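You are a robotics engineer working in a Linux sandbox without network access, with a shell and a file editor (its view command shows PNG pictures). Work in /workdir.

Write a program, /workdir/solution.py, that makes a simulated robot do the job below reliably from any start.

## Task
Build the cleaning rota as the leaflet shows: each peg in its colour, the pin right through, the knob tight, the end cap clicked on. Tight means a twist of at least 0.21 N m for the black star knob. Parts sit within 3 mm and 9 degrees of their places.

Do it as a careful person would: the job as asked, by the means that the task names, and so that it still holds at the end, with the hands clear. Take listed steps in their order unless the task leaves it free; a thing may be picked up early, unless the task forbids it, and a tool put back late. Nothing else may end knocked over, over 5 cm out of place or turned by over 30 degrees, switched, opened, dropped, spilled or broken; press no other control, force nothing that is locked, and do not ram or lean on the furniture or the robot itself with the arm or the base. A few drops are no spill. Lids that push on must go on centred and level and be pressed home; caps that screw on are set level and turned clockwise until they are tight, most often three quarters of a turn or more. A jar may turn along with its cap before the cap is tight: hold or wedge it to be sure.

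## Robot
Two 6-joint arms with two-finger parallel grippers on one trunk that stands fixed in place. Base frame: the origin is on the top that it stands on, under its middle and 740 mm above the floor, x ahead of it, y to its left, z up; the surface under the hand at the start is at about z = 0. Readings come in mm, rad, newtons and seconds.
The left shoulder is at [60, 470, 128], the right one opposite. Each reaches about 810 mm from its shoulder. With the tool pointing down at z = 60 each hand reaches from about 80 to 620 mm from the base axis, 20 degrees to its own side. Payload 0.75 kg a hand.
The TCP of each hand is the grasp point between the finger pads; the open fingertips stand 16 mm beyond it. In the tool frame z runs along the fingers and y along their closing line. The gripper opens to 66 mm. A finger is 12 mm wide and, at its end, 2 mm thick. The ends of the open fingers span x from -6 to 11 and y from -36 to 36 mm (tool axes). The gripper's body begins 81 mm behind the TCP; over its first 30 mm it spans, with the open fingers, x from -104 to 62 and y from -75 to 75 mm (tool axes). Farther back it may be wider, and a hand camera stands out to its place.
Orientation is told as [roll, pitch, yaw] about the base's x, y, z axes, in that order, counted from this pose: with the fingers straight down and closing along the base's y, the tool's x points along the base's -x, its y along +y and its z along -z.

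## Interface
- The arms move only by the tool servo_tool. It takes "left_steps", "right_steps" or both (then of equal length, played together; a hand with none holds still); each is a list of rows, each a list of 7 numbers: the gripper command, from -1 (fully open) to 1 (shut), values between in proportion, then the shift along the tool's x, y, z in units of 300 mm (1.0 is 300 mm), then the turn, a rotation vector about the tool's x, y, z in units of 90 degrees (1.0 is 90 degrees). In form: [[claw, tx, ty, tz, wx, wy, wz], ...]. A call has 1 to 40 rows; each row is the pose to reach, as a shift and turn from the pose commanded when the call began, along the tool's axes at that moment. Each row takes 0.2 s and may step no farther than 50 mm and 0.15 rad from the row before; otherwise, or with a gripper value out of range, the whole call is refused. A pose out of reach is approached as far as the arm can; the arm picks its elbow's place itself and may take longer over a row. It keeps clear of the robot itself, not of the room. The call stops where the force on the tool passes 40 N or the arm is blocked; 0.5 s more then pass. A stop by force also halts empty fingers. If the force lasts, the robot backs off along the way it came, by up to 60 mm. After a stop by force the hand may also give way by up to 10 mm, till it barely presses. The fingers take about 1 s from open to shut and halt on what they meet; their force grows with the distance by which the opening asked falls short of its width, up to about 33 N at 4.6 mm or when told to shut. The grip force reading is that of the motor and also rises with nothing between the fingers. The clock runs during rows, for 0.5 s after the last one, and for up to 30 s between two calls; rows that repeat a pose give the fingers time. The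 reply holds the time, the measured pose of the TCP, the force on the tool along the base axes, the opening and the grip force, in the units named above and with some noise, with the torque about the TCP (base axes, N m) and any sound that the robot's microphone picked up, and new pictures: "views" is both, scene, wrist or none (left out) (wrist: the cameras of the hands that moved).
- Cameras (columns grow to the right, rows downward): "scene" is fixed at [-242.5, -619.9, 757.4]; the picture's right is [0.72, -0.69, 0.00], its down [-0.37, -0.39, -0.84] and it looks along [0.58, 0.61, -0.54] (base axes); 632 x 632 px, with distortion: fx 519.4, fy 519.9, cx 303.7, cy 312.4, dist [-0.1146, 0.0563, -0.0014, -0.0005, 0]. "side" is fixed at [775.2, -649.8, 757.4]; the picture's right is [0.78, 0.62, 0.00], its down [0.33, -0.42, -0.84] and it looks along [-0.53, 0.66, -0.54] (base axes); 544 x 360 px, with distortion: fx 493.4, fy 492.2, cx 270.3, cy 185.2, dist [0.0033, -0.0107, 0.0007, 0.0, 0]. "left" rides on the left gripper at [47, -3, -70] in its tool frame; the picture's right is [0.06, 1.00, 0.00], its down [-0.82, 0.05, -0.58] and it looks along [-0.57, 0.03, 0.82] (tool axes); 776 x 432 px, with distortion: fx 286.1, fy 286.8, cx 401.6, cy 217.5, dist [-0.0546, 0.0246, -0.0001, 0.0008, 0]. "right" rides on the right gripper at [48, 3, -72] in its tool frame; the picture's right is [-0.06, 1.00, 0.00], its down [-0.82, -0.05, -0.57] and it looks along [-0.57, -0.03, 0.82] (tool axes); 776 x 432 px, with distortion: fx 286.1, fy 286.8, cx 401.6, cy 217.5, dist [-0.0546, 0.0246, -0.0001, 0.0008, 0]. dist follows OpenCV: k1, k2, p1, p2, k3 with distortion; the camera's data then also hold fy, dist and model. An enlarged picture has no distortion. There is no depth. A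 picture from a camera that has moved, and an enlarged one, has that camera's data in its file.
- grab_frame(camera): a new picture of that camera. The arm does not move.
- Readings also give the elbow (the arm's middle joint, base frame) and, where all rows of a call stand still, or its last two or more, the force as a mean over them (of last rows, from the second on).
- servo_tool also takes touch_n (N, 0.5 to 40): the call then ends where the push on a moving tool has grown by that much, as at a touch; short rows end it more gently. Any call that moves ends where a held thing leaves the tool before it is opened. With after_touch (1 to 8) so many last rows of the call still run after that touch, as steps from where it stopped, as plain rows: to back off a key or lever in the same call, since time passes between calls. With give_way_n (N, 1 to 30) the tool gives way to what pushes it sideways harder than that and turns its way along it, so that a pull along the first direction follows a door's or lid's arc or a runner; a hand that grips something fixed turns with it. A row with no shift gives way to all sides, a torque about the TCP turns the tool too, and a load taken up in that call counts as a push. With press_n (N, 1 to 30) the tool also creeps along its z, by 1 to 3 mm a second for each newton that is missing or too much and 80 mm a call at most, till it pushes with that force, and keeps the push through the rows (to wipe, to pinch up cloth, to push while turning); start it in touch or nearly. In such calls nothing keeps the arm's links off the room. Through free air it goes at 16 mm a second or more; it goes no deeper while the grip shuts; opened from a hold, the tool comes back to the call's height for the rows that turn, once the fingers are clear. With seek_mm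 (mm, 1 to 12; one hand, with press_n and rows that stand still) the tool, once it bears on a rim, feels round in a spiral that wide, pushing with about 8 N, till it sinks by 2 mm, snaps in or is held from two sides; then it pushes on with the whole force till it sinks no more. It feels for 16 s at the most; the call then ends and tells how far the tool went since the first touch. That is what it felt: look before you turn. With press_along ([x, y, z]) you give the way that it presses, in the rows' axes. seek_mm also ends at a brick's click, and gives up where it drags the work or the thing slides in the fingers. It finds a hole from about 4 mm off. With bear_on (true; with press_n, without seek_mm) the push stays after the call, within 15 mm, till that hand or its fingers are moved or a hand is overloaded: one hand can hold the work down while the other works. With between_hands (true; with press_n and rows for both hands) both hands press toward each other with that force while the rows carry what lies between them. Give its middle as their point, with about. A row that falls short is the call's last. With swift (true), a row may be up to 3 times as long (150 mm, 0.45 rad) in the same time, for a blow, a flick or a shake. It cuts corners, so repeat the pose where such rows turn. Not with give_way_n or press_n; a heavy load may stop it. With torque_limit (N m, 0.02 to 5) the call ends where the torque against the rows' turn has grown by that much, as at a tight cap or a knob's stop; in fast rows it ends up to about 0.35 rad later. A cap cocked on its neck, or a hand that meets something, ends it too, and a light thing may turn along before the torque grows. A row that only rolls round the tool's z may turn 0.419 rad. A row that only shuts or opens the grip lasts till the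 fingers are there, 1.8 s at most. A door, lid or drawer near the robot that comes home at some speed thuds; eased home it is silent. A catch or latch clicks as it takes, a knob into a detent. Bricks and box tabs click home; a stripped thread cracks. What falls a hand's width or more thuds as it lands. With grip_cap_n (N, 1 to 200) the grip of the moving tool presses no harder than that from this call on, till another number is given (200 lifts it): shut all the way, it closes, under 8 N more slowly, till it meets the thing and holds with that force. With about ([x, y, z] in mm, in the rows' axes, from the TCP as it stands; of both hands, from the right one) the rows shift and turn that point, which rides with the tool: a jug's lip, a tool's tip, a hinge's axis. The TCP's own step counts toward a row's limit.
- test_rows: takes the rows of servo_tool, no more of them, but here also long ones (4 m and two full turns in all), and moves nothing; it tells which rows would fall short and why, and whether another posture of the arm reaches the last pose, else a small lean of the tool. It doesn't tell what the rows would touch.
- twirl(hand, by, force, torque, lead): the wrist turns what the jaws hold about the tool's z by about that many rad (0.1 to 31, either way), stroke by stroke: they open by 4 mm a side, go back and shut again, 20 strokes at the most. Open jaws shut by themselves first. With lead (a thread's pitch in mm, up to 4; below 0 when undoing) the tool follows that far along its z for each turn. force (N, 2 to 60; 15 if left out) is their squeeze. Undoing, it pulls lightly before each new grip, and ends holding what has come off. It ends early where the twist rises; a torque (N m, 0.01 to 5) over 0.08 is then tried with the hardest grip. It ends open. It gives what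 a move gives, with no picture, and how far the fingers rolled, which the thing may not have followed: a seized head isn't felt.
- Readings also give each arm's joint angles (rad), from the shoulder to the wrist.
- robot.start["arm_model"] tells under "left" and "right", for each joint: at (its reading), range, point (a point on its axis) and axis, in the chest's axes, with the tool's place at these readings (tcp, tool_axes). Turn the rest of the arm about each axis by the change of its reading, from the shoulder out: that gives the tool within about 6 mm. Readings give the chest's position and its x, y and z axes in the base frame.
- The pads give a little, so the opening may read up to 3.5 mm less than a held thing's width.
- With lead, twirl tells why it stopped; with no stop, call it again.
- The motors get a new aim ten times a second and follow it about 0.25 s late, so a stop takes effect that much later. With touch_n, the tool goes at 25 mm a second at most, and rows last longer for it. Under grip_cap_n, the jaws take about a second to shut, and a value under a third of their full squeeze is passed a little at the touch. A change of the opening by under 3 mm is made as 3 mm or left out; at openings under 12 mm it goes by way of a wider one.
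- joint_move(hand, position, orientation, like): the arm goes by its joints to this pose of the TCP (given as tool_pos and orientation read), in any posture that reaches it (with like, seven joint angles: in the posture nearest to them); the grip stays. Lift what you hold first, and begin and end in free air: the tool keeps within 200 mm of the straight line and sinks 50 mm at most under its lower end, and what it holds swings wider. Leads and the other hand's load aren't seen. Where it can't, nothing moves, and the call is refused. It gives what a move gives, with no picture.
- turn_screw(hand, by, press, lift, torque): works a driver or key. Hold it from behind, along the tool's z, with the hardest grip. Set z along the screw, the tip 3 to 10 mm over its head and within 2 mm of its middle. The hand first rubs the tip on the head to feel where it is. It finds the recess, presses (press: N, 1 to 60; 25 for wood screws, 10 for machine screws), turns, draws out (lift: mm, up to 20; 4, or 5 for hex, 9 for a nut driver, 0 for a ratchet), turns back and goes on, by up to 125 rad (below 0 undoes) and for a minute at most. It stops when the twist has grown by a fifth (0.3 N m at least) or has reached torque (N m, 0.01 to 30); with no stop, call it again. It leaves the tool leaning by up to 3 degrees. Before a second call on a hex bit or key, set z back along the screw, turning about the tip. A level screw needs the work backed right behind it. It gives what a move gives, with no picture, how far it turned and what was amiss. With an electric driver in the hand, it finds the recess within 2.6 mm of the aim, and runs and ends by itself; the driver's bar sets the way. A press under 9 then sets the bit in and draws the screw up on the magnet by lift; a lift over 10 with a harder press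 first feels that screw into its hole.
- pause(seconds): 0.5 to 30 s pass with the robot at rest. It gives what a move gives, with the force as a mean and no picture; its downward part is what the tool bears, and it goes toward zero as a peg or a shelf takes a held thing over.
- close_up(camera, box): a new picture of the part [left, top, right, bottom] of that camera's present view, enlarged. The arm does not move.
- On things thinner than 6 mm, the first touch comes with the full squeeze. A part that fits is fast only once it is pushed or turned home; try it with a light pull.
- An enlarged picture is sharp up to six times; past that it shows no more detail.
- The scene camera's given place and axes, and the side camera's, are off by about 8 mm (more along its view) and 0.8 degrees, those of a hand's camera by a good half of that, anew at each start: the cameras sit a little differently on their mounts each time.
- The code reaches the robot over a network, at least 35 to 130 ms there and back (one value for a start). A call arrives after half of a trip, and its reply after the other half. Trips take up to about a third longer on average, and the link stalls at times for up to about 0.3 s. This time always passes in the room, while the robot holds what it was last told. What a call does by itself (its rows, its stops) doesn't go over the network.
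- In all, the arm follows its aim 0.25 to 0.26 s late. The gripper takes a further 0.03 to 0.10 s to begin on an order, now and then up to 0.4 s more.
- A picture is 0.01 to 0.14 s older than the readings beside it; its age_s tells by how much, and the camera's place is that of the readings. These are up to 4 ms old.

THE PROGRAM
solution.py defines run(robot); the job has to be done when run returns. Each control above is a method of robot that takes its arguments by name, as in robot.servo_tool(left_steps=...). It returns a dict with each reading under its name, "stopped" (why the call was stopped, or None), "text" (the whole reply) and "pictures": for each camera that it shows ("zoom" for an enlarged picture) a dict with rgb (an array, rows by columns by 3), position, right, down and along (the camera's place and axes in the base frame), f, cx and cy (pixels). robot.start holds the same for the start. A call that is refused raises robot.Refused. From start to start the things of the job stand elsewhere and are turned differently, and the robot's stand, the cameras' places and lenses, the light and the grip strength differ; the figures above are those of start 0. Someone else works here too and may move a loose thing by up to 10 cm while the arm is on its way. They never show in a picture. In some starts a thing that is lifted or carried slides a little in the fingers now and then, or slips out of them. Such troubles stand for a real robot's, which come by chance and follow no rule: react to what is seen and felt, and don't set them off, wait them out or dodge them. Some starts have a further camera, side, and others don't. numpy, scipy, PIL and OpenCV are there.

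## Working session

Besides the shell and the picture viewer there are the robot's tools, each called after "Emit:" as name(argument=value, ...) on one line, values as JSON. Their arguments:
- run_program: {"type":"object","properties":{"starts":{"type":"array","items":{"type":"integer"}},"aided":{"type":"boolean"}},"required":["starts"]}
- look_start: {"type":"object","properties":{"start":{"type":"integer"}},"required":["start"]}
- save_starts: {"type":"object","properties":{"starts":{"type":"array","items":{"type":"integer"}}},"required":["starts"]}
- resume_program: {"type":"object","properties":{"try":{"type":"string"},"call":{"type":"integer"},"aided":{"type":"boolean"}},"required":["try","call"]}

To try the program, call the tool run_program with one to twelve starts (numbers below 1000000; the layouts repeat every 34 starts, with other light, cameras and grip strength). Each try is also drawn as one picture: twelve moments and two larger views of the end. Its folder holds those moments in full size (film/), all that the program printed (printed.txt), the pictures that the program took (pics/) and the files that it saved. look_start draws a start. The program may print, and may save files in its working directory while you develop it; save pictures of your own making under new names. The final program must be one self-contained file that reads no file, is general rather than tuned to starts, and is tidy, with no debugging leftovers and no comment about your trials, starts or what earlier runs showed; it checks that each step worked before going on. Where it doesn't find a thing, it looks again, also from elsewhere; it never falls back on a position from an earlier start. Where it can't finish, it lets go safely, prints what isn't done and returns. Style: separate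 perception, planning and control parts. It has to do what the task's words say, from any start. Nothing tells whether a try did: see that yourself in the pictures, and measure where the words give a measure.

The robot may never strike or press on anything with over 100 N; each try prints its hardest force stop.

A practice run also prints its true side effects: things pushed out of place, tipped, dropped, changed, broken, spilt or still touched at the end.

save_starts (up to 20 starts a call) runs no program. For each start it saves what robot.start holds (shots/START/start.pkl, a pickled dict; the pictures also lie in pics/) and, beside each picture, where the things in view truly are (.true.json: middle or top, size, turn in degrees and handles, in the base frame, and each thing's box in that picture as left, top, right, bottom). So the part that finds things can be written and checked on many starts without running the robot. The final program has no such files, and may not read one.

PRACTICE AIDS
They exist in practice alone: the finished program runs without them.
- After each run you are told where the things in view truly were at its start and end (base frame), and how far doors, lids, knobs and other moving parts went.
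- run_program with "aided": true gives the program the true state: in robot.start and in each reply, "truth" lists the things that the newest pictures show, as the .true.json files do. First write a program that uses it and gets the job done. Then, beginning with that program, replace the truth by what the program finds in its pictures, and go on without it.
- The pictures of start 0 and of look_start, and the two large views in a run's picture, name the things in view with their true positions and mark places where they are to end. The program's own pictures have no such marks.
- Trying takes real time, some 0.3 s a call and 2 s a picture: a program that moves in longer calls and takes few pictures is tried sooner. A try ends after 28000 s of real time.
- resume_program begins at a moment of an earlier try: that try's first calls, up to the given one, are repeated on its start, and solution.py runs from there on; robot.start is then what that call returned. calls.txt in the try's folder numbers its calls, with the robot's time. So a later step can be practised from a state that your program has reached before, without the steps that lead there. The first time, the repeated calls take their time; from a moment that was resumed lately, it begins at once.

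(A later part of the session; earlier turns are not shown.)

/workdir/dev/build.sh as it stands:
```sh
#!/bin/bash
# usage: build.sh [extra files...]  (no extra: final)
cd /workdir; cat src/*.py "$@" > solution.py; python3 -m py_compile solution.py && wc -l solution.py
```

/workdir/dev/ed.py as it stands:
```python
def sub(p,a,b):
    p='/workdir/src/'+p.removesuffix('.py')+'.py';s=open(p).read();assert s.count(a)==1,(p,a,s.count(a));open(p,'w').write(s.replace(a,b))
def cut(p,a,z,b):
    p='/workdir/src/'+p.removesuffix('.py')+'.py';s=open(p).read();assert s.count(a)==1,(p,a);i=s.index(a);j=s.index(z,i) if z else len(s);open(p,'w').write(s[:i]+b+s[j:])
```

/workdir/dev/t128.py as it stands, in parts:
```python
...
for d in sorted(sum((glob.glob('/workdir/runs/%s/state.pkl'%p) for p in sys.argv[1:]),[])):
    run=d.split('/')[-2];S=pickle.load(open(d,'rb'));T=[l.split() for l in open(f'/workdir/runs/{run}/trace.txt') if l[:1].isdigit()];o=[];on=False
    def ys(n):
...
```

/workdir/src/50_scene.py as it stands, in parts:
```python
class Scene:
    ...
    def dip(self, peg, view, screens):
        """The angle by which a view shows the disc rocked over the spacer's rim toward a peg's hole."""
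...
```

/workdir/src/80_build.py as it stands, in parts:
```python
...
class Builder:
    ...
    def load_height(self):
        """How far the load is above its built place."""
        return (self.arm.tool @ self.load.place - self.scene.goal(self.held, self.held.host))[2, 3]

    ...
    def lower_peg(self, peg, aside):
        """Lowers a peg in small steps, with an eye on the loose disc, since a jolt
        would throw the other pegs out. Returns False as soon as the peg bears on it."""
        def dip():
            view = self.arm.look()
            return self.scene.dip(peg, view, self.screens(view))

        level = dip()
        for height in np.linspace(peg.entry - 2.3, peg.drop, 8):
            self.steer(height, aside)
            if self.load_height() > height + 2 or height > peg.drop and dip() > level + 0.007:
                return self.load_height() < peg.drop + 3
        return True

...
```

```bash
cd /workdir/dev; cat > e_.py <<'E'
from ed import *
sub('80_build','''            if self.load_height() > height + 2 or height > peg.drop and dip() > level + 0.007:
''','''            allowed = 0.007 if height > peg.entry - 7 else 0.015
            if self.load_height() > height + 2 or height > peg.drop and dip() > level + allowed:
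''')
E
python3 e_.py; cd ..; grep -H SETBACK runs/03[13789]*/trace.txt runs/04[01]*/trace.txt | sed 's/runs\/0//; s/_start/_/; s/\/trace.txt//; s/SETBACK //' | cut -c1-80 | paste - - ; bash dev/build.sh dev/trace.py dev/xlib.py; rm -rf /tmp/src046; cp -r src /tmp/src046
```

```text
31_12:501 purple peg not everything has stayed in its place	31_12:571 white peg the fingers missed it
31_12:639 black peg the fingers missed it	31_12:706 black peg the fingers missed it
31_2:463 yellow peg it is not where it was	31_4:96 disc stopped in row 6 (left hand): the held thing left the tool; the com
33_10:234 white peg it is not where it was	33_10:616 black peg it is not in its place, or has jolted others out of theirs
33_10:687 white peg the fingers missed it	33_10:1008 white peg the fingers missed it
33_10:1009 board row 1 steps farther than a row can; nothing moved	33_13:485 yellow peg it is not in its place, or has jolted others out of theirs
33_13:588 blue peg the fingers missed it	33_13:588 board row 1 steps farther than a row can; nothing moved
33_13:588 board row 1 steps farther than a row can; nothing moved	33_13:588 board row 1 steps farther than a row can; nothing moved
33_29:97 disc stopped in row 4 (left hand): the held thing left the tool; the co	33_29:316 white peg it is not where it was
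33_29:375 white peg the fingers cannot get at it	33_29:658 white peg the fingers cannot get at it
33_29:719 white peg the fingers cannot get at it	33_3:626 knob it is not right down
33_3:722 knob it is not right down	33_5:155 spacer it does not go in
33_7:381 red peg it is not in its place, or has jolted others out of theirs	33_8:576 knob it is not where it was
37_11:158 pin the fingers cannot get at it	37_11:219 pin the fingers cannot get at it
37_11:281 pin it is not where it was	37_11:340 pin the fingers cannot get at it
37_11:401 pin the fingers cannot get at it	37_14:130 pointer the fingers missed it
37_16:409 blue peg there is no free way	37_16:410 board there is no free way
37_16:411 board there is no free way	37_16:411 board there is no free way
37_16:411 board there is no free way	37_18:172 pin the fingers cannot get at it
37_18:244 pin the fingers missed it	37_18:312 pin stopped in row 6 (right hand): the force on the tool passed its li
37_18:370 pin the fingers cannot get at it	37_18:442 pin the fingers missed it
37_6:222 white peg it is not where it was	38_11:477 purple peg it is not in its place, or has jolted others out of theirs 
38_11:701 blue peg the fingers cannot get at it 	38_11:760 blue peg the fingers cannot get at it 
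38_11:829 blue peg there is no free way 	38_11:894 blue peg there is no free way 
38_16:344 red peg it is not where it was 	38_16:703 orange peg it is not in its place, or has jolted others out of theirs 
38_16:808 green peg something lies where it was to be put 	38_16:1033 black peg it is not where it was 
38_16:1205 blue peg it is not in its place, or has jolted others out of theirs 	38_18:203 pin the pose is out of reach 
38_18:203 board the pose is out of reach 	38_18:203 board the pose is out of reach 
38_18:203 board the pose is out of reach 	38_18:203 board the pose is out of reach 
38_19:353 red peg the arm fell short 	38_19:507 blue peg the arm fell short 
38_19:782 purple peg it is not in its place, or has jolted others out of theirs 	38_19:952 blue peg it is not where it was 
38_19:1115 orange peg it is not in its place, or has jolted others out of theirs	38_20:493 collar it is not where it was 
38_22:276 green peg something lies where it was to be put 	38_29:96 disc stopped in row 8 (left hand): the held thing left the tool; the co
39_24:400 yellow peg it is not where it was 	39_26:896 plate not everything has stayed in its place 
40_10:536 yellow peg it is not where it was 	40_11:179 pin the fingers missed it 
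40_11:241 pin the fingers cannot get at it 	40_11:302 pin it is not where it was 
40_31:276 green peg it is not where it was 	40_31:911 knob it is not in its place, or has jolted others out of theirs 
40_31:1577 plate it does not go in 	40_31:1646 plate it is not to be seen 
40_31:1707 plate it is not to be seen 	40_31:1767 plate it is not to be seen 
40_31:1826 plate it is not to be seen 	41_36:349 green peg it is not where it was 
41_36:1158 plate not everything has stayed in its place 	41_45:244 white peg it is not where it was 
41_53:394 blue peg it is not where it was 	41_60:841 knob it is not in its place, or has jolted others out of theirs 
2203 solution.py
```

Emit:
run_program(starts=[133,104,75,113,86,72,95], aided=true)

```text
start 133: the program ran to its end; ended at 3365 s after 1937 calls; force stops 0; side effects: none; picture: runs/046_start133/film.png
truly, at the start (base frame, mm): rota board middle [273.0, 84.0, 55.0], turned 1.0 degrees; flat spacer middle [467.0, 74.0, 4.0], turned -13.0 degrees; rota disc middle [246.0, 416.0, 14.0], turned 83.0 degrees; red room peg middle [321.0, -178.0, 26.0], turned -90.0 degrees; orange room peg middle [369.0, -132.0, 26.0], turned -90.0 degrees; yellow room peg middle [321.0, -86.0, 26.0], turned -90.0 degrees; green room peg middle [210.0, -254.0, 20.0], turned -30.0 degrees; blue room peg middle [369.0, -178.0, 26.0], turned -90.0 degrees; purple room peg middle [167.0, -120.0, 20.0], turned -101.0 degrees; black room peg middle [369.0, -86.0, 26.0], turned -90.0 degrees; white room peg middle [504.0, -233.0, 20.0], turned -161.0 degrees; red pointer middle [375.0, 291.0, 4.0], turned 159.0 degrees; lock pin middle [508.0, -315.0, 7.0], turned 121.0 degrees; tall collar middle [168.0, -208.0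, 10.0], turned 98.0 degrees; title plate middle [441.0, -92.0, 31.0], turned -96.0 degrees; black star knob middle [220.0, -151.0, 8.0], turned -53.0 degrees
truly, at the end (base frame, mm): rota board middle [271.0, 87.0, 55.0], turned 0.0 degrees; flat spacer middle [271.0, 77.0, 22.0], turned 9.0 degrees; rota disc middle [271.0, 77.0, 40.0], turned 2.0 degrees; red room peg middle [292.0, 131.0, 41.0], turned 91.0 degrees; orange room peg middle [323.0, 100.0, 41.0], turned 132.0 degrees; yellow room peg middle [324.0, 56.0, 41.0], turned 63.0 degrees; green room peg middle [294.0, 25.0, 41.0], turned -13.0 degrees; blue room peg middle [250.0, 24.0, 41.0], turned -28.0 degrees; purple room peg middle [218.0, 54.0, 41.0], turned -62.0 degrees; black room peg middle [217.0, 98.0, 41.0], turned -123.0 degrees; white room peg middle [248.0, 130.0, 41.0], turned 83.0 degrees; red pointer middle [273.0, 53.0, 58.0], turned 4.0 degrees; lock pin middle [272.0, 44.0, 48.0], turned 169.0 degrees; tall collar middle [272.0, 78.0, 72.0], turned -67.0 degrees; title plate middle [270.0, 200.0, 41.0], turned 0.0 degrees; black star knob middle [271.0, 77.0, 89.0], turned -175.0 degrees
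orange peg: it is not where it was
orange peg: it is not in its place, or has jolted others out of theirs
black peg: it is not where it was
black peg: it is not in its place, or has jolted others out of theirs
yellow peg: something is in the way of the fingers
yellow peg: something is in the way of the fingers
The rota is built.

start 104: the program ran to its end; ended at 1436 s after 969 calls; force stops 0; side effects: none; picture: runs/046_start104/film.png
truly, at the start (base frame, mm): rota board middle [352.0, 108.0, 55.0], turned -79.0 degrees; flat spacer middle [578.0, -200.0, 4.0], turned -2.0 degrees; rota disc middle [253.0, 359.0, 14.0], turned 105.0 degrees; red room peg middle [321.0, -178.0, 26.0], turned -90.0 degrees; orange room peg middle [369.0, -132.0, 26.0], turned -90.0 degrees; yellow room peg middle [167.0, -42.0, 20.0], turned -128.0 degrees; green room peg middle [264.0, -89.0, 20.0], turned 48.0 degrees; blue room peg middle [369.0, -178.0, 26.0], turned -90.0 degrees; purple room peg middle [220.0, -103.0, 20.0], turned 101.0 degrees; black room peg middle [369.0, -86.0, 26.0], turned -90.0 degrees; white room peg middle [360.0, -279.0, 10.0], turned -6.0 degrees; red pointer middle [410.0, 352.0, 4.0], turned -142.0 degrees; lock pin middle [422.0, -323.0, 7.0], turned -133.0 degrees; tall collar middle [160.0, 167.0, 10.0], turned -14.0 degrees; title plate middle [467.0, -107.0, 31.0], turned -106.0 degrees; black star knob middle [194.0, -202.0, 8.0], turned -70.0 degrees
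truly, at the end (base frame, mm): rota board middle [348.0, 110.0, 55.0], turned -80.0 degrees; flat spacer middle [338.0, 109.0, 22.0], turned 46.0 degrees; rota disc middle [339.0, 109.0, 40.0], turned -80.0 degrees; red room peg middle [395.0, 97.0, 41.0], turned 171.0 degrees; orange room peg middle [370.0, 60.0, 41.0], turned 32.0 degrees; yellow room peg middle [327.0, 53.0, 41.0], turned -45.0 degrees; green room peg middle [289.0, 79.0, 41.0], turned 12.0 degrees; blue room peg middle [282.0, 122.0, 41.0], turned -27.0 degrees; purple room peg middle [308.0, 158.0, 41.0], turned 60.0 degrees; black room peg middle [351.0, 166.0, 41.0], turned 56.0 degrees; white room peg middle [387.0, 141.0, 41.0], turned -46.0 degrees; red pointer middle [314.0, 104.0, 58.0], turned -81.0 degrees; lock pin middle [306.0, 103.0, 48.0], turned 123.0 degrees; tall collar middle [339.0, 109.0, 72.0], turned 77.0 degrees; title plate middle [459.0, 132.0, 41.0], turned -80.0 degrees; black star knob middle [338.0, 109.0, 89.0], turned 0.0 degrees
The rota is built.

start 75: the program ran to its end; ended at 1590 s after 991 calls; force stops 0; side effects: none; picture: runs/046_start75/film.png
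truly, at the start (base frame, mm): rota board middle [204.0, 171.0, 55.0], turned 165.0 degrees; flat spacer middle [117.0, -68.0, 4.0], turned 36.0 degrees; rota disc middle [261.0, 439.0, 14.0], turned 16.0 degrees; red room peg middle [321.0, -128.0, 26.0], turned -90.0 degrees; orange room peg middle [369.0, -82.0, 26.0], turned -90.0 degrees; yellow room peg middle [209.0, -47.0, 20.0], turned 178.0 degrees; green room peg middle [328.0, -280.0, 20.0], turned 71.0 degrees; blue room peg middle [369.0, -128.0, 26.0], turned -90.0 degrees; purple room peg middle [321.0, -82.0, 26.0], turned -90.0 degrees; black room peg middle [369.0, -36.0, 26.0], turned -90.0 degrees; white room peg middle [377.0, -223.0, 10.0], turned 179.0 degrees; red pointer middle [510.0, 434.0, 4.0], turned 38.0 degrees; lock pin middle [549.0, -205.0, 7.0], turned 102.0 degrees; tall collar middle [462.0, -253.0, 10.0], turned 117.0 degrees; title plate middle [456.0, -49.0, 31.0], turned -96.0 degrees; black star knob middle [250.0, -141.0, 8.0], turned -105.0 degrees
truly, at the end (base frame, mm): rota board middle [203.0, 173.0, 55.0], turned 165.0 degrees; flat spacer middle [205.0, 183.0, 22.0], turned 78.0 degrees; rota disc middle [205.0, 183.0, 40.0], turned 164.0 degrees; red room peg middle [169.0, 138.0, 41.0], turned -97.0 degrees; orange room peg middle [147.0, 176.0, 41.0], turned -62.0 degrees; yellow room peg middle [159.0, 219.0, 41.0], turned -132.0 degrees; green room peg middle [197.0, 240.0, 41.0], turned 91.0 degrees; blue room peg middle [241.0, 228.0, 41.0], turned -151.0 degrees; purple room peg middle [262.0, 189.0, 41.0], turned -127.0 degrees; black room peg middle [250.0, 147.0, 41.0], turned -155.0 degrees; white room peg middle [212.0, 125.0, 41.0], turned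 55.0 degrees; red pointer middle [212.0, 206.0, 58.0], turned 164.0 degrees; lock pin middle [214.0, 214.0, 48.0], turned -94.0 degrees; tall collar middle [205.0, 182.0, 72.0], turned 82.0 degrees; title plate middle [173.0, 64.0, 41.0], turned 165.0 degrees; black star knob middle [205.0, 182.0, 89.0], turned 32.0 degrees
pointer: the fingers missed it
The rota is built.

start 113: the program ran to its end; ended at 1711 s after 1044 calls; force stops 0; side effects: none; picture: runs/046_start113/film.png
truly, at the start (base frame, mm): rota board middle [311.0, 345.0, 55.0], turned -92.0 degrees; flat spacer middle [213.0, 130.0, 4.0], turned 37.0 degrees; rota disc middle [183.0, 649.0, 14.0], turned -109.0 degrees; red room peg middle [321.0, 72.0, 26.0], turned -90.0 degrees; orange room peg middle [369.0, 118.0, 26.0], turned -90.0 degrees; yellow room peg middle [265.0, 157.0, 20.0], turned -86.0 degrees; green room peg middle [230.0, 13.0, 20.0], turned -169.0 degrees; blue room peg middle [369.0, 72.0, 26.0], turned -90.0 degrees; purple room peg middle [321.0, 118.0, 26.0], turned -90.0 degrees; black room peg middle [369.0, 164.0, 26.0], turned -90.0 degrees; white room peg middle [387.0, -78.0, 20.0], turned 69.0 degrees; red pointer middle [547.0, 631.0, 4.0], turned -82.0 degrees; lock pin middle [595.0, 75.0, 7.0], turned -153.0 degrees; tall collar middle [69.0, 242.0, 10.0], turned 176.0 degrees; title plate middle [460.0, 129.0, 31.0], turned -87.0 degrees; black star knob middle [154.0, 117.0, 8.0], turned 160.0 degrees
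truly, at the end (base frame, mm): rota board middle [310.0, 345.0, 55.0], turned -92.0 degrees; flat spacer middle [300.0, 345.0, 22.0], turned 132.0 degrees; rota disc middle [300.0, 345.0, 40.0], turned -93.0 degrees; red room peg middle [352.0, 320.0, 41.0], turned -85.0 degrees; orange room peg middle [320.0, 291.0, 41.0], turned -83.0 degrees; yellow room peg middle [276.0, 292.0, 41.0], turned -104.0 degrees; green room peg middle [245.0, 325.0, 41.0], turned -46.0 degrees; blue room peg middle [247.0, 369.0, 41.0], turned -96.0 degrees; purple room peg middle [281.0, 400.0, 41.0], turned -64.0 degrees; black room peg middle [324.0, 397.0, 41.0], turned -22.0 degrees; white room peg middle [355.0, 364.0, 41.0], turned -122.0 degrees; red pointer middle [276.0, 346.0, 58.0], turned -94.0 degrees; lock pin middle [267.0, 347.0, 48.0], turned -19.0 degrees; tall collar middle [301.0, 345.0, 72.0], turned -95.0 degrees; title plate middle [423.0, 340.0, 41.0], turned -92.0 degrees; black star knob middle [300.0, 345.0, 89.0], turned -173.0 degrees
pin: something is in the way of the fingers
pin: something is in the way of the fingers
white peg: it is not where it was
The rota is built.

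start 86: the program ran to its end; ended at 1535 s after 980 calls; force stops 0; side effects: none; picture: runs/046_start86/film.png
truly, at the start (base frame, mm): rota board middle [271.0, 202.0, 55.0], turned 100.0 degrees; flat spacer middle [224.0, -120.0, 4.0], turned 177.0 degrees; rota disc middle [250.0, 471.0, 14.0], turned 13.0 degrees; red room peg middle [209.0, -40.0, 20.0], turned -63.0 degrees; orange room peg middle [369.0, -82.0, 26.0], turned -90.0 degrees; yellow room peg middle [200.0, 7.0, 20.0], turned 94.0 degrees; green room peg middle [226.0, -256.0, 20.0], turned 89.0 degrees; blue room peg middle [369.0, -128.0, 26.0], turned -90.0 degrees; purple room peg middle [263.0, 26.0, 20.0], turned 113.0 degrees; black room peg middle [369.0, -36.0, 26.0], turned -90.0 degrees; white room peg middle [365.0, -234.0, 20.0], turned -152.0 degrees; red pointer middle [435.0, 474.0, 4.0], turned 34.0 degrees; lock pin middle [434.0, -223.0, 7.0], turned 174.0 degrees; tall collar middle [310.0, -275.0, 10.0], turned -165.0 degrees; title plate middle [477.0, -43.0, 31.0], turned -103.0 degrees; black star knob middle [87.0, -112.0, 8.0], turned -87.0 degrees
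truly, at the end (base frame, mm): rota board middle [270.0, 203.0, 55.0], turned 100.0 degrees; flat spacer middle [280.0, 205.0, 22.0], turned -1.0 degrees; rota disc middle [279.0, 205.0, 40.0], turned 101.0 degrees; red room peg middle [223.0, 217.0, 41.0], turned -16.0 degrees; orange room peg middle [247.0, 253.0, 41.0], turned -53.0 degrees; yellow room peg middle [290.0, 262.0, 41.0], turned 145.0 degrees; green room peg middle [327.0, 237.0, 41.0], turned 59.0 degrees; blue room peg middle [336.0, 193.0, 41.0], turned -87.0 degrees; purple room peg middle [310.0, 157.0, 41.0], turned 111.0 degrees; black room peg middle [267.0, 149.0, 41.0], turned 82.0 degrees; white room peg middle [231.0, 174.0, 41.0], turned 40.0 degrees; red pointer middle [304.0, 209.0, 58.0], turned 99.0 degrees; lock pin middle [312.0, 211.0, 48.0], turned -66.0 degrees; tall collar middle [279.0, 206.0, 72.0], turned -61.0 degrees; title plate middle [159.0, 184.0, 41.0], turned 99.0 degrees; black star knob middle [280.0, 205.0, 89.0], turned 156.0 degrees
white peg: it is not where it was
The rota is built.

start 72: the program ran to its end; ended at 2834 s after 1728 calls; force stops 0; side effects: none; picture: runs/046_start72/film.png
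truly, at the start (base frame, mm): rota board middle [340.0, 143.0, 55.0], turned -88.0 degrees; flat spacer middle [126.0, -131.0, 4.0], turned -12.0 degrees; rota disc middle [259.0, 415.0, 14.0], turned 49.0 degrees; red room peg middle [190.0, -122.0, 20.0], turned 108.0 degrees; orange room peg middle [373.0, -72.0, 26.0], turned -87.0 degrees; yellow room peg middle [323.0, -29.0, 26.0], turned -87.0 degrees; green room peg middle [185.0, -193.0, 20.0], turned -59.0 degrees; blue room peg middle [375.0, -118.0, 26.0], turned -87.0 degrees; purple room peg middle [325.0, -75.0, 26.0], turned -87.0 degrees; black room peg middle [416.0, -16.0, 10.0], turned 92.0 degrees; white room peg middle [239.0, -113.0, 20.0], turned -7.0 degrees; red pointer middle [581.0, 398.0, 4.0], turned -103.0 degrees; lock pin middle [402.0, -230.0, 35.0], turned -89.0 degrees; tall collar middle [85.0, 53.0, 10.0], turned 103.0 degrees; title plate middle [458.0, -68.0, 31.0], turned -87.0 degrees; black star knob middle [100.0, -36.0, 8.0], turned -105.0 degrees
truly, at the end (base frame, mm): rota board middle [337.0, 146.0, 55.0], turned -88.0 degrees; flat spacer middle [327.0, 145.0, 22.0], turned 141.0 degrees; rota disc middle [327.0, 145.0, 40.0], turned -88.0 degrees; red room peg middle [381.0, 125.0, 41.0], turned 22.0 degrees; orange room peg middle [351.0, 92.0, 41.0], turned -47.0 degrees; yellow room peg middle [307.0, 91.0, 41.0], turned -47.0 degrees; green room peg middle [275.0, 121.0, 41.0], turned -96.0 degrees; blue room peg middle [273.0, 165.0, 41.0], turned -45.0 degrees; purple room peg middle [303.0, 197.0, 41.0], turned 145.0 degrees; black room peg middle [347.0, 199.0, 41.0], turned -35.0 degrees; white room peg middle [379.0, 169.0, 41.0], turned -125.0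 degrees; red pointer middle [303.0, 144.0, 58.0], turned -88.0 degrees; lock pin middle [294.0, 144.0, 48.0], turned 154.0 degrees; tall collar middle [327.0, 145.0, 72.0], turned 65.0 degrees; title plate middle [450.0, 150.0, 41.0], turned -89.0 degrees; black star knob middle [327.0, 146.0, 89.0], turned -135.0 degrees
white peg: something is in the way of the fingers
black peg: it is not where it was
black peg: it is not where it was
orange peg: something is in the way of the fingers
black peg: it does not go in
collar: it does not go in
The rota is built.

start 95: the program ran to its end; ended at 2339 s after 1492 calls; force stops 0; side effects: none; picture: runs/046_start95/film.png
truly, at the start (base frame, mm): rota board middle [198.0, 145.0, 55.0], turned -84.0 degrees; flat spacer middle [201.0, -54.0, 4.0], turned 171.0 degrees; rota disc middle [304.0, 420.0, 14.0], turned -20.0 degrees; red room peg middle [321.0, -128.0, 26.0], turned -90.0 degrees; orange room peg middle [369.0, -82.0, 26.0], turned -90.0 degrees; yellow room peg middle [259.0, -29.0, 20.0], turned -94.0 degrees; green room peg middle [225.0, -113.0, 20.0], turned -172.0 degrees; blue room peg middle [369.0, -128.0, 26.0], turned -90.0 degrees; purple room peg middle [321.0, -82.0, 26.0], turned -90.0 degrees; black room peg middle [404.0, 41.0, 20.0], turned 32.0 degrees; white room peg middle [233.0, -236.0, 20.0], turned -120.0 degrees; red pointer middle [504.0, 376.0, 4.0], turned -23.0 degrees; lock pin middle [425.0, -182.0, 24.0], turned -172.0 degrees; tall collar middle [440.0, -237.0, 10.0], turned 75.0 degrees; title plate middle [464.0, -60.0, 31.0], turned -83.0 degrees; black star knob middle [132.0, -29.0, 8.0], turned -172.0 degrees
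truly, at the end (base frame, mm): rota board middle [196.0, 146.0, 55.0], turned -85.0 degrees; flat spacer middle [186.0, 145.0, 22.0], turned -116.0 degrees; rota disc middle [186.0, 145.0, 40.0], turned -84.0 degrees; red room peg middle [242.0, 129.0, 41.0], turned 75.0 degrees; orange room peg middle [214.0, 95.0, 41.0], turned -52.0 degrees; yellow room peg middle [170.0, 90.0, 41.0], turned 38.0 degrees; green room peg middle [136.0, 118.0, 41.0], turned -51.0 degrees; blue room peg middle [131.0, 162.0, 41.0], turned -94.0 degrees; purple room peg middle [159.0, 196.0, 41.0], turned 43.0 degrees; black room peg middle [203.0, 202.0, 41.0], turned 20.0 degrees; white room peg middle [237.0, 173.0, 41.0], turned -53.0 degrees; red pointer middle [162.0, 142.0, 58.0], turned -81.0 degrees; lock pin middle [153.0, 141.0, 49.0], turned -101.0 degrees; tall collar middle [186.0, 145.0, 72.0], turned -171.0 degrees; title plate middle [309.0, 156.0, 41.0], turned -85.0 degrees; black star knob middle [186.0, 145.0, 89.0], turned 176.0 degrees
pointer: the fingers missed it
knob: it is not in its place, or has jolted others out of theirs
The rota is built.
```

```bash
cd /workdir; python3 dev/ev.py $(cd runs; ls -d 046*) | cut -c1-220
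```

```text
== 046_start104
52 spacer R-15> sp di po | 178 pin R53 | 221 white R87> | 241 white R53> wh gr
   326 [l z70 w20] disc(1) 0 0 0 -2 0
341 red R0> re bl bl bl ye or or pu co | 708 knob L37
   768 [l z98 w27] disc(1) -3 2 0 1 0
   787 [l z100 w29] board(1) -3 2 0 0 0 T T T
842 cap L0 snap | 887 plate R0> | 907 plate L15
969 END cpu 99 mem 366
== 046_start113
50 spacer L0 di po | 156 pin L-70>
161 SETBACK pin something is in the way of the fingers 
223 pin L-70>
230 SETBACK pin something is in the way of the fingers 
290 pin L-70> | 314 pin L53 wh wh
372 SETBACK white peg it is not where it was 
431 white L87> | 450 white L53> wh gr re bl bl ye or pu co | 818 knob L0 T T T | 956 cap L0 snap | 1007 plate L0
1044 END cpu 137 mem 523
== 046_start133
50 spacer L0 di po | 158 pin R-87> | 179 pin L53 wh wh gr gr re re bl bl bl ye or or
584 SETBACK orange peg it is not where it was 
645 orange L0
   684 [l z60 w30] disc(1) 1 0 0 -3 0; yellow(1) 38 -32 -9 -90 78; green(1) -15 -13 10 -95 90; black(1) 31 -9 6 155 88; white(1) 18 -7 7 92 88
   685 [l z104 w30] yellow(1) 42 -64 -20 24 10; green(1) -18 -73 -41 41 -2
694 SETBACK orange peg it is not in its place, or has jolted others out of thei
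753 white L105> | 772 white L53> wh | 831 green R-87> | 852 green L53> gr | 925 black L53>
927 SETBACK black peg it is not where it was 
986 black L-3>
   993 [l z58 w38] disc(1) -1 -1 0 6 0; red(1) -3 -7 16 -14 23; orange(1) 3 -5 8 -39 33; white(1) 21 9 9 -58 99
   994 [l z92 w38] disc(1) 1 1 0 -3 0; red(1) -13 -15 -9 40 67; orange(1) 7 -12 -8 46 -33; white(1) 37 31 -22 -30 -9
1005 black L-87> | 1025 black L53> bl
1092 SETBACK black peg it is not in its place, or has jolted others out of their
1153 white L-105> | 1172 white L53> wh | 1244 red L-87> | 1263 red L53> re pu | 1361 yellow L105>
1368 SETBACK yellow peg something is in the way of the fingers 
1430 yellow R-70>
1437 SETBACK yellow peg something is in the way of the fingers 
1496 orange L-87> | 1515 orange L53> or | 1588 yellow R-70> | 1609 yellow L53> ye | 1679 collar R28 | 1712 knob L28
   1770 [l z97 w26] disc(1) -3 3 0 0 0
   1782 [l z100 w45] board(1) -2 3 0 -1 0 T T T
1835 cap L0 snap | 1878 plate R0> | 1899 plate L0
1937 END cpu 386 mem 944
== 046_start72
50 spacer L15 di po | 176 pin R45 B203 B220 wh
249 SETBACK white peg something is in the way of the fingers 
311 white L15 gr gr re
   442 [l z68 w19] disc(1) 0 0 0 2 0
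455 blue R0> bl | 515 black R-105> | 537 black L53>
540 SETBACK black peg it is not where it was 
600 black L-70>
604 SETBACK black peg it is not where it was 
662 orange L15
666 SETBACK orange peg something is in the way of the fingers 
727 orange L15 pu ye | 843 black R53> bl B892 B931 B945 B959 B973 B990 B1006 B1020 B1034 B1048 B1062
1064 SETBACK black peg it does not go in 
   1065 [l z156 w19] black(1) 2 -1 65 0 1
   1066 [l z64 w19] black(1) -198 -175 -92 -34 -1
   1068 [l z53 w19] black(1) 4 3 -10 0 1
   1069 [l z47 w19] black(1) 0 1 -6 0 0
   1070 [l z40 w19] black(1) -2 -2 -7 0 0
1136 black R137> | 1159 black L53> bl co B1255 B1281 B1296 B1311 B1326 B1341 B1356 B1371 B1386 B1401 B1416
1418 SETBACK collar it does not go in 
   1420 [l z52 w17] collar(1) -201 -68 -100 -92 -1
   1423 [l z40 w17] collar(1) 0 -2 -11 -1 0
   1424 [l z34 w17] collar(1) 0 1 -6 0 0
   1425 [l z28 w17] collar(1) 0 -1 -6 0 0
   1427 [l z23 w27] collar(1) -1 3 -6 -4 -7
1488 collar L0 | 1519 knob L0
   1614 [l z100 w28] board(1) -3 3 0 0 0; disc(1) -3 3 0 -1 0 T T T
1640 cap L0 | 1690 plate L37
1728 END cpu 214 mem 752
== 046_start75
50 spacer L0 di po
133 SETBACK pointer the fingers missed it 
195 pointer L0 | 233 pin R-87> | 256 pin L53 | 288 white R-87> | 308 white L53> wh gr gr re re bl bl bl ye or pu co co | 790 knob L28 T T T | 913 cap L0 snap | 953 plate L37
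991 END cpu 110 mem 424
== 046_start86
50 spacer L15 di po | 160 pin R-70> | 181 pin L53 wh
215 SETBACK white peg it is not where it was 
276 white R-87> | 294 white R53> wh gr gr re bl bl bl ye or or pu co co | 756 knob L15 T T T | 877 cap L0 snap | 920 plate R-15> | 940 plate L0
980 END cpu 118 mem 579
== 046_start95
50 spacer L0 di po
129 SETBACK pointer the fingers missed it 
190 pointer L0 | 226 pin R45 wh wh gr re re bl bl bl ye or pu co co | 737 knob L0
   771 [l z101 w27] disc(1) 0 1 0 3 0; red(1) 40 -2 1 -56 175; yellow(1) 25 25 7 61 90; green(1) 25 -1 8 -81 90; purple(1) 7 2 8 -11 89
   772 [l z100 w27] disc(1) 1 -1 0 -2 0; red(1) -16 -56 -14 63 -85; blue(1) 4 -4 11 -14 17; purple(1) 9 -15 0 178 1; white(1) 17 -29 7 -91 88 T T T
865 SETBACK knob it is not in its place, or has jolted others out of theirs 
924 green L105> | 943 green L87> | 962 green L53> gr | 1020 white L87> | 1040 white L53> wh bl | 1138 red L53> re | 1196 purple L87> | 1215 purple L53> pu | 1272 yellow L-140> | 1293 yellow L53> ye T T T | 1413 cap L0 sn
1492 END cpu 208 mem 822
```

```bash
cd /workdir; wc -l src/*; ls runs | tail -12
```

```text
    22 src/00_head.py
   156 src/10_geometry.py
   175 src/20_parts.py
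    74 src/25_kit.py
   176 src/30_views.py
    61 src/35_colour.py
   112 src/40_fit.py
    92 src/45_votes.py
   319 src/50_scene.py
   282 src/60_plan.py
   178 src/70_arm.py
   429 src/80_build.py
  2076 total
045_start46
045_start70
045_start79
045_start84
045_start99
046_start104
046_start113
046_start133
046_start72
046_start75
046_start86
046_start95
```

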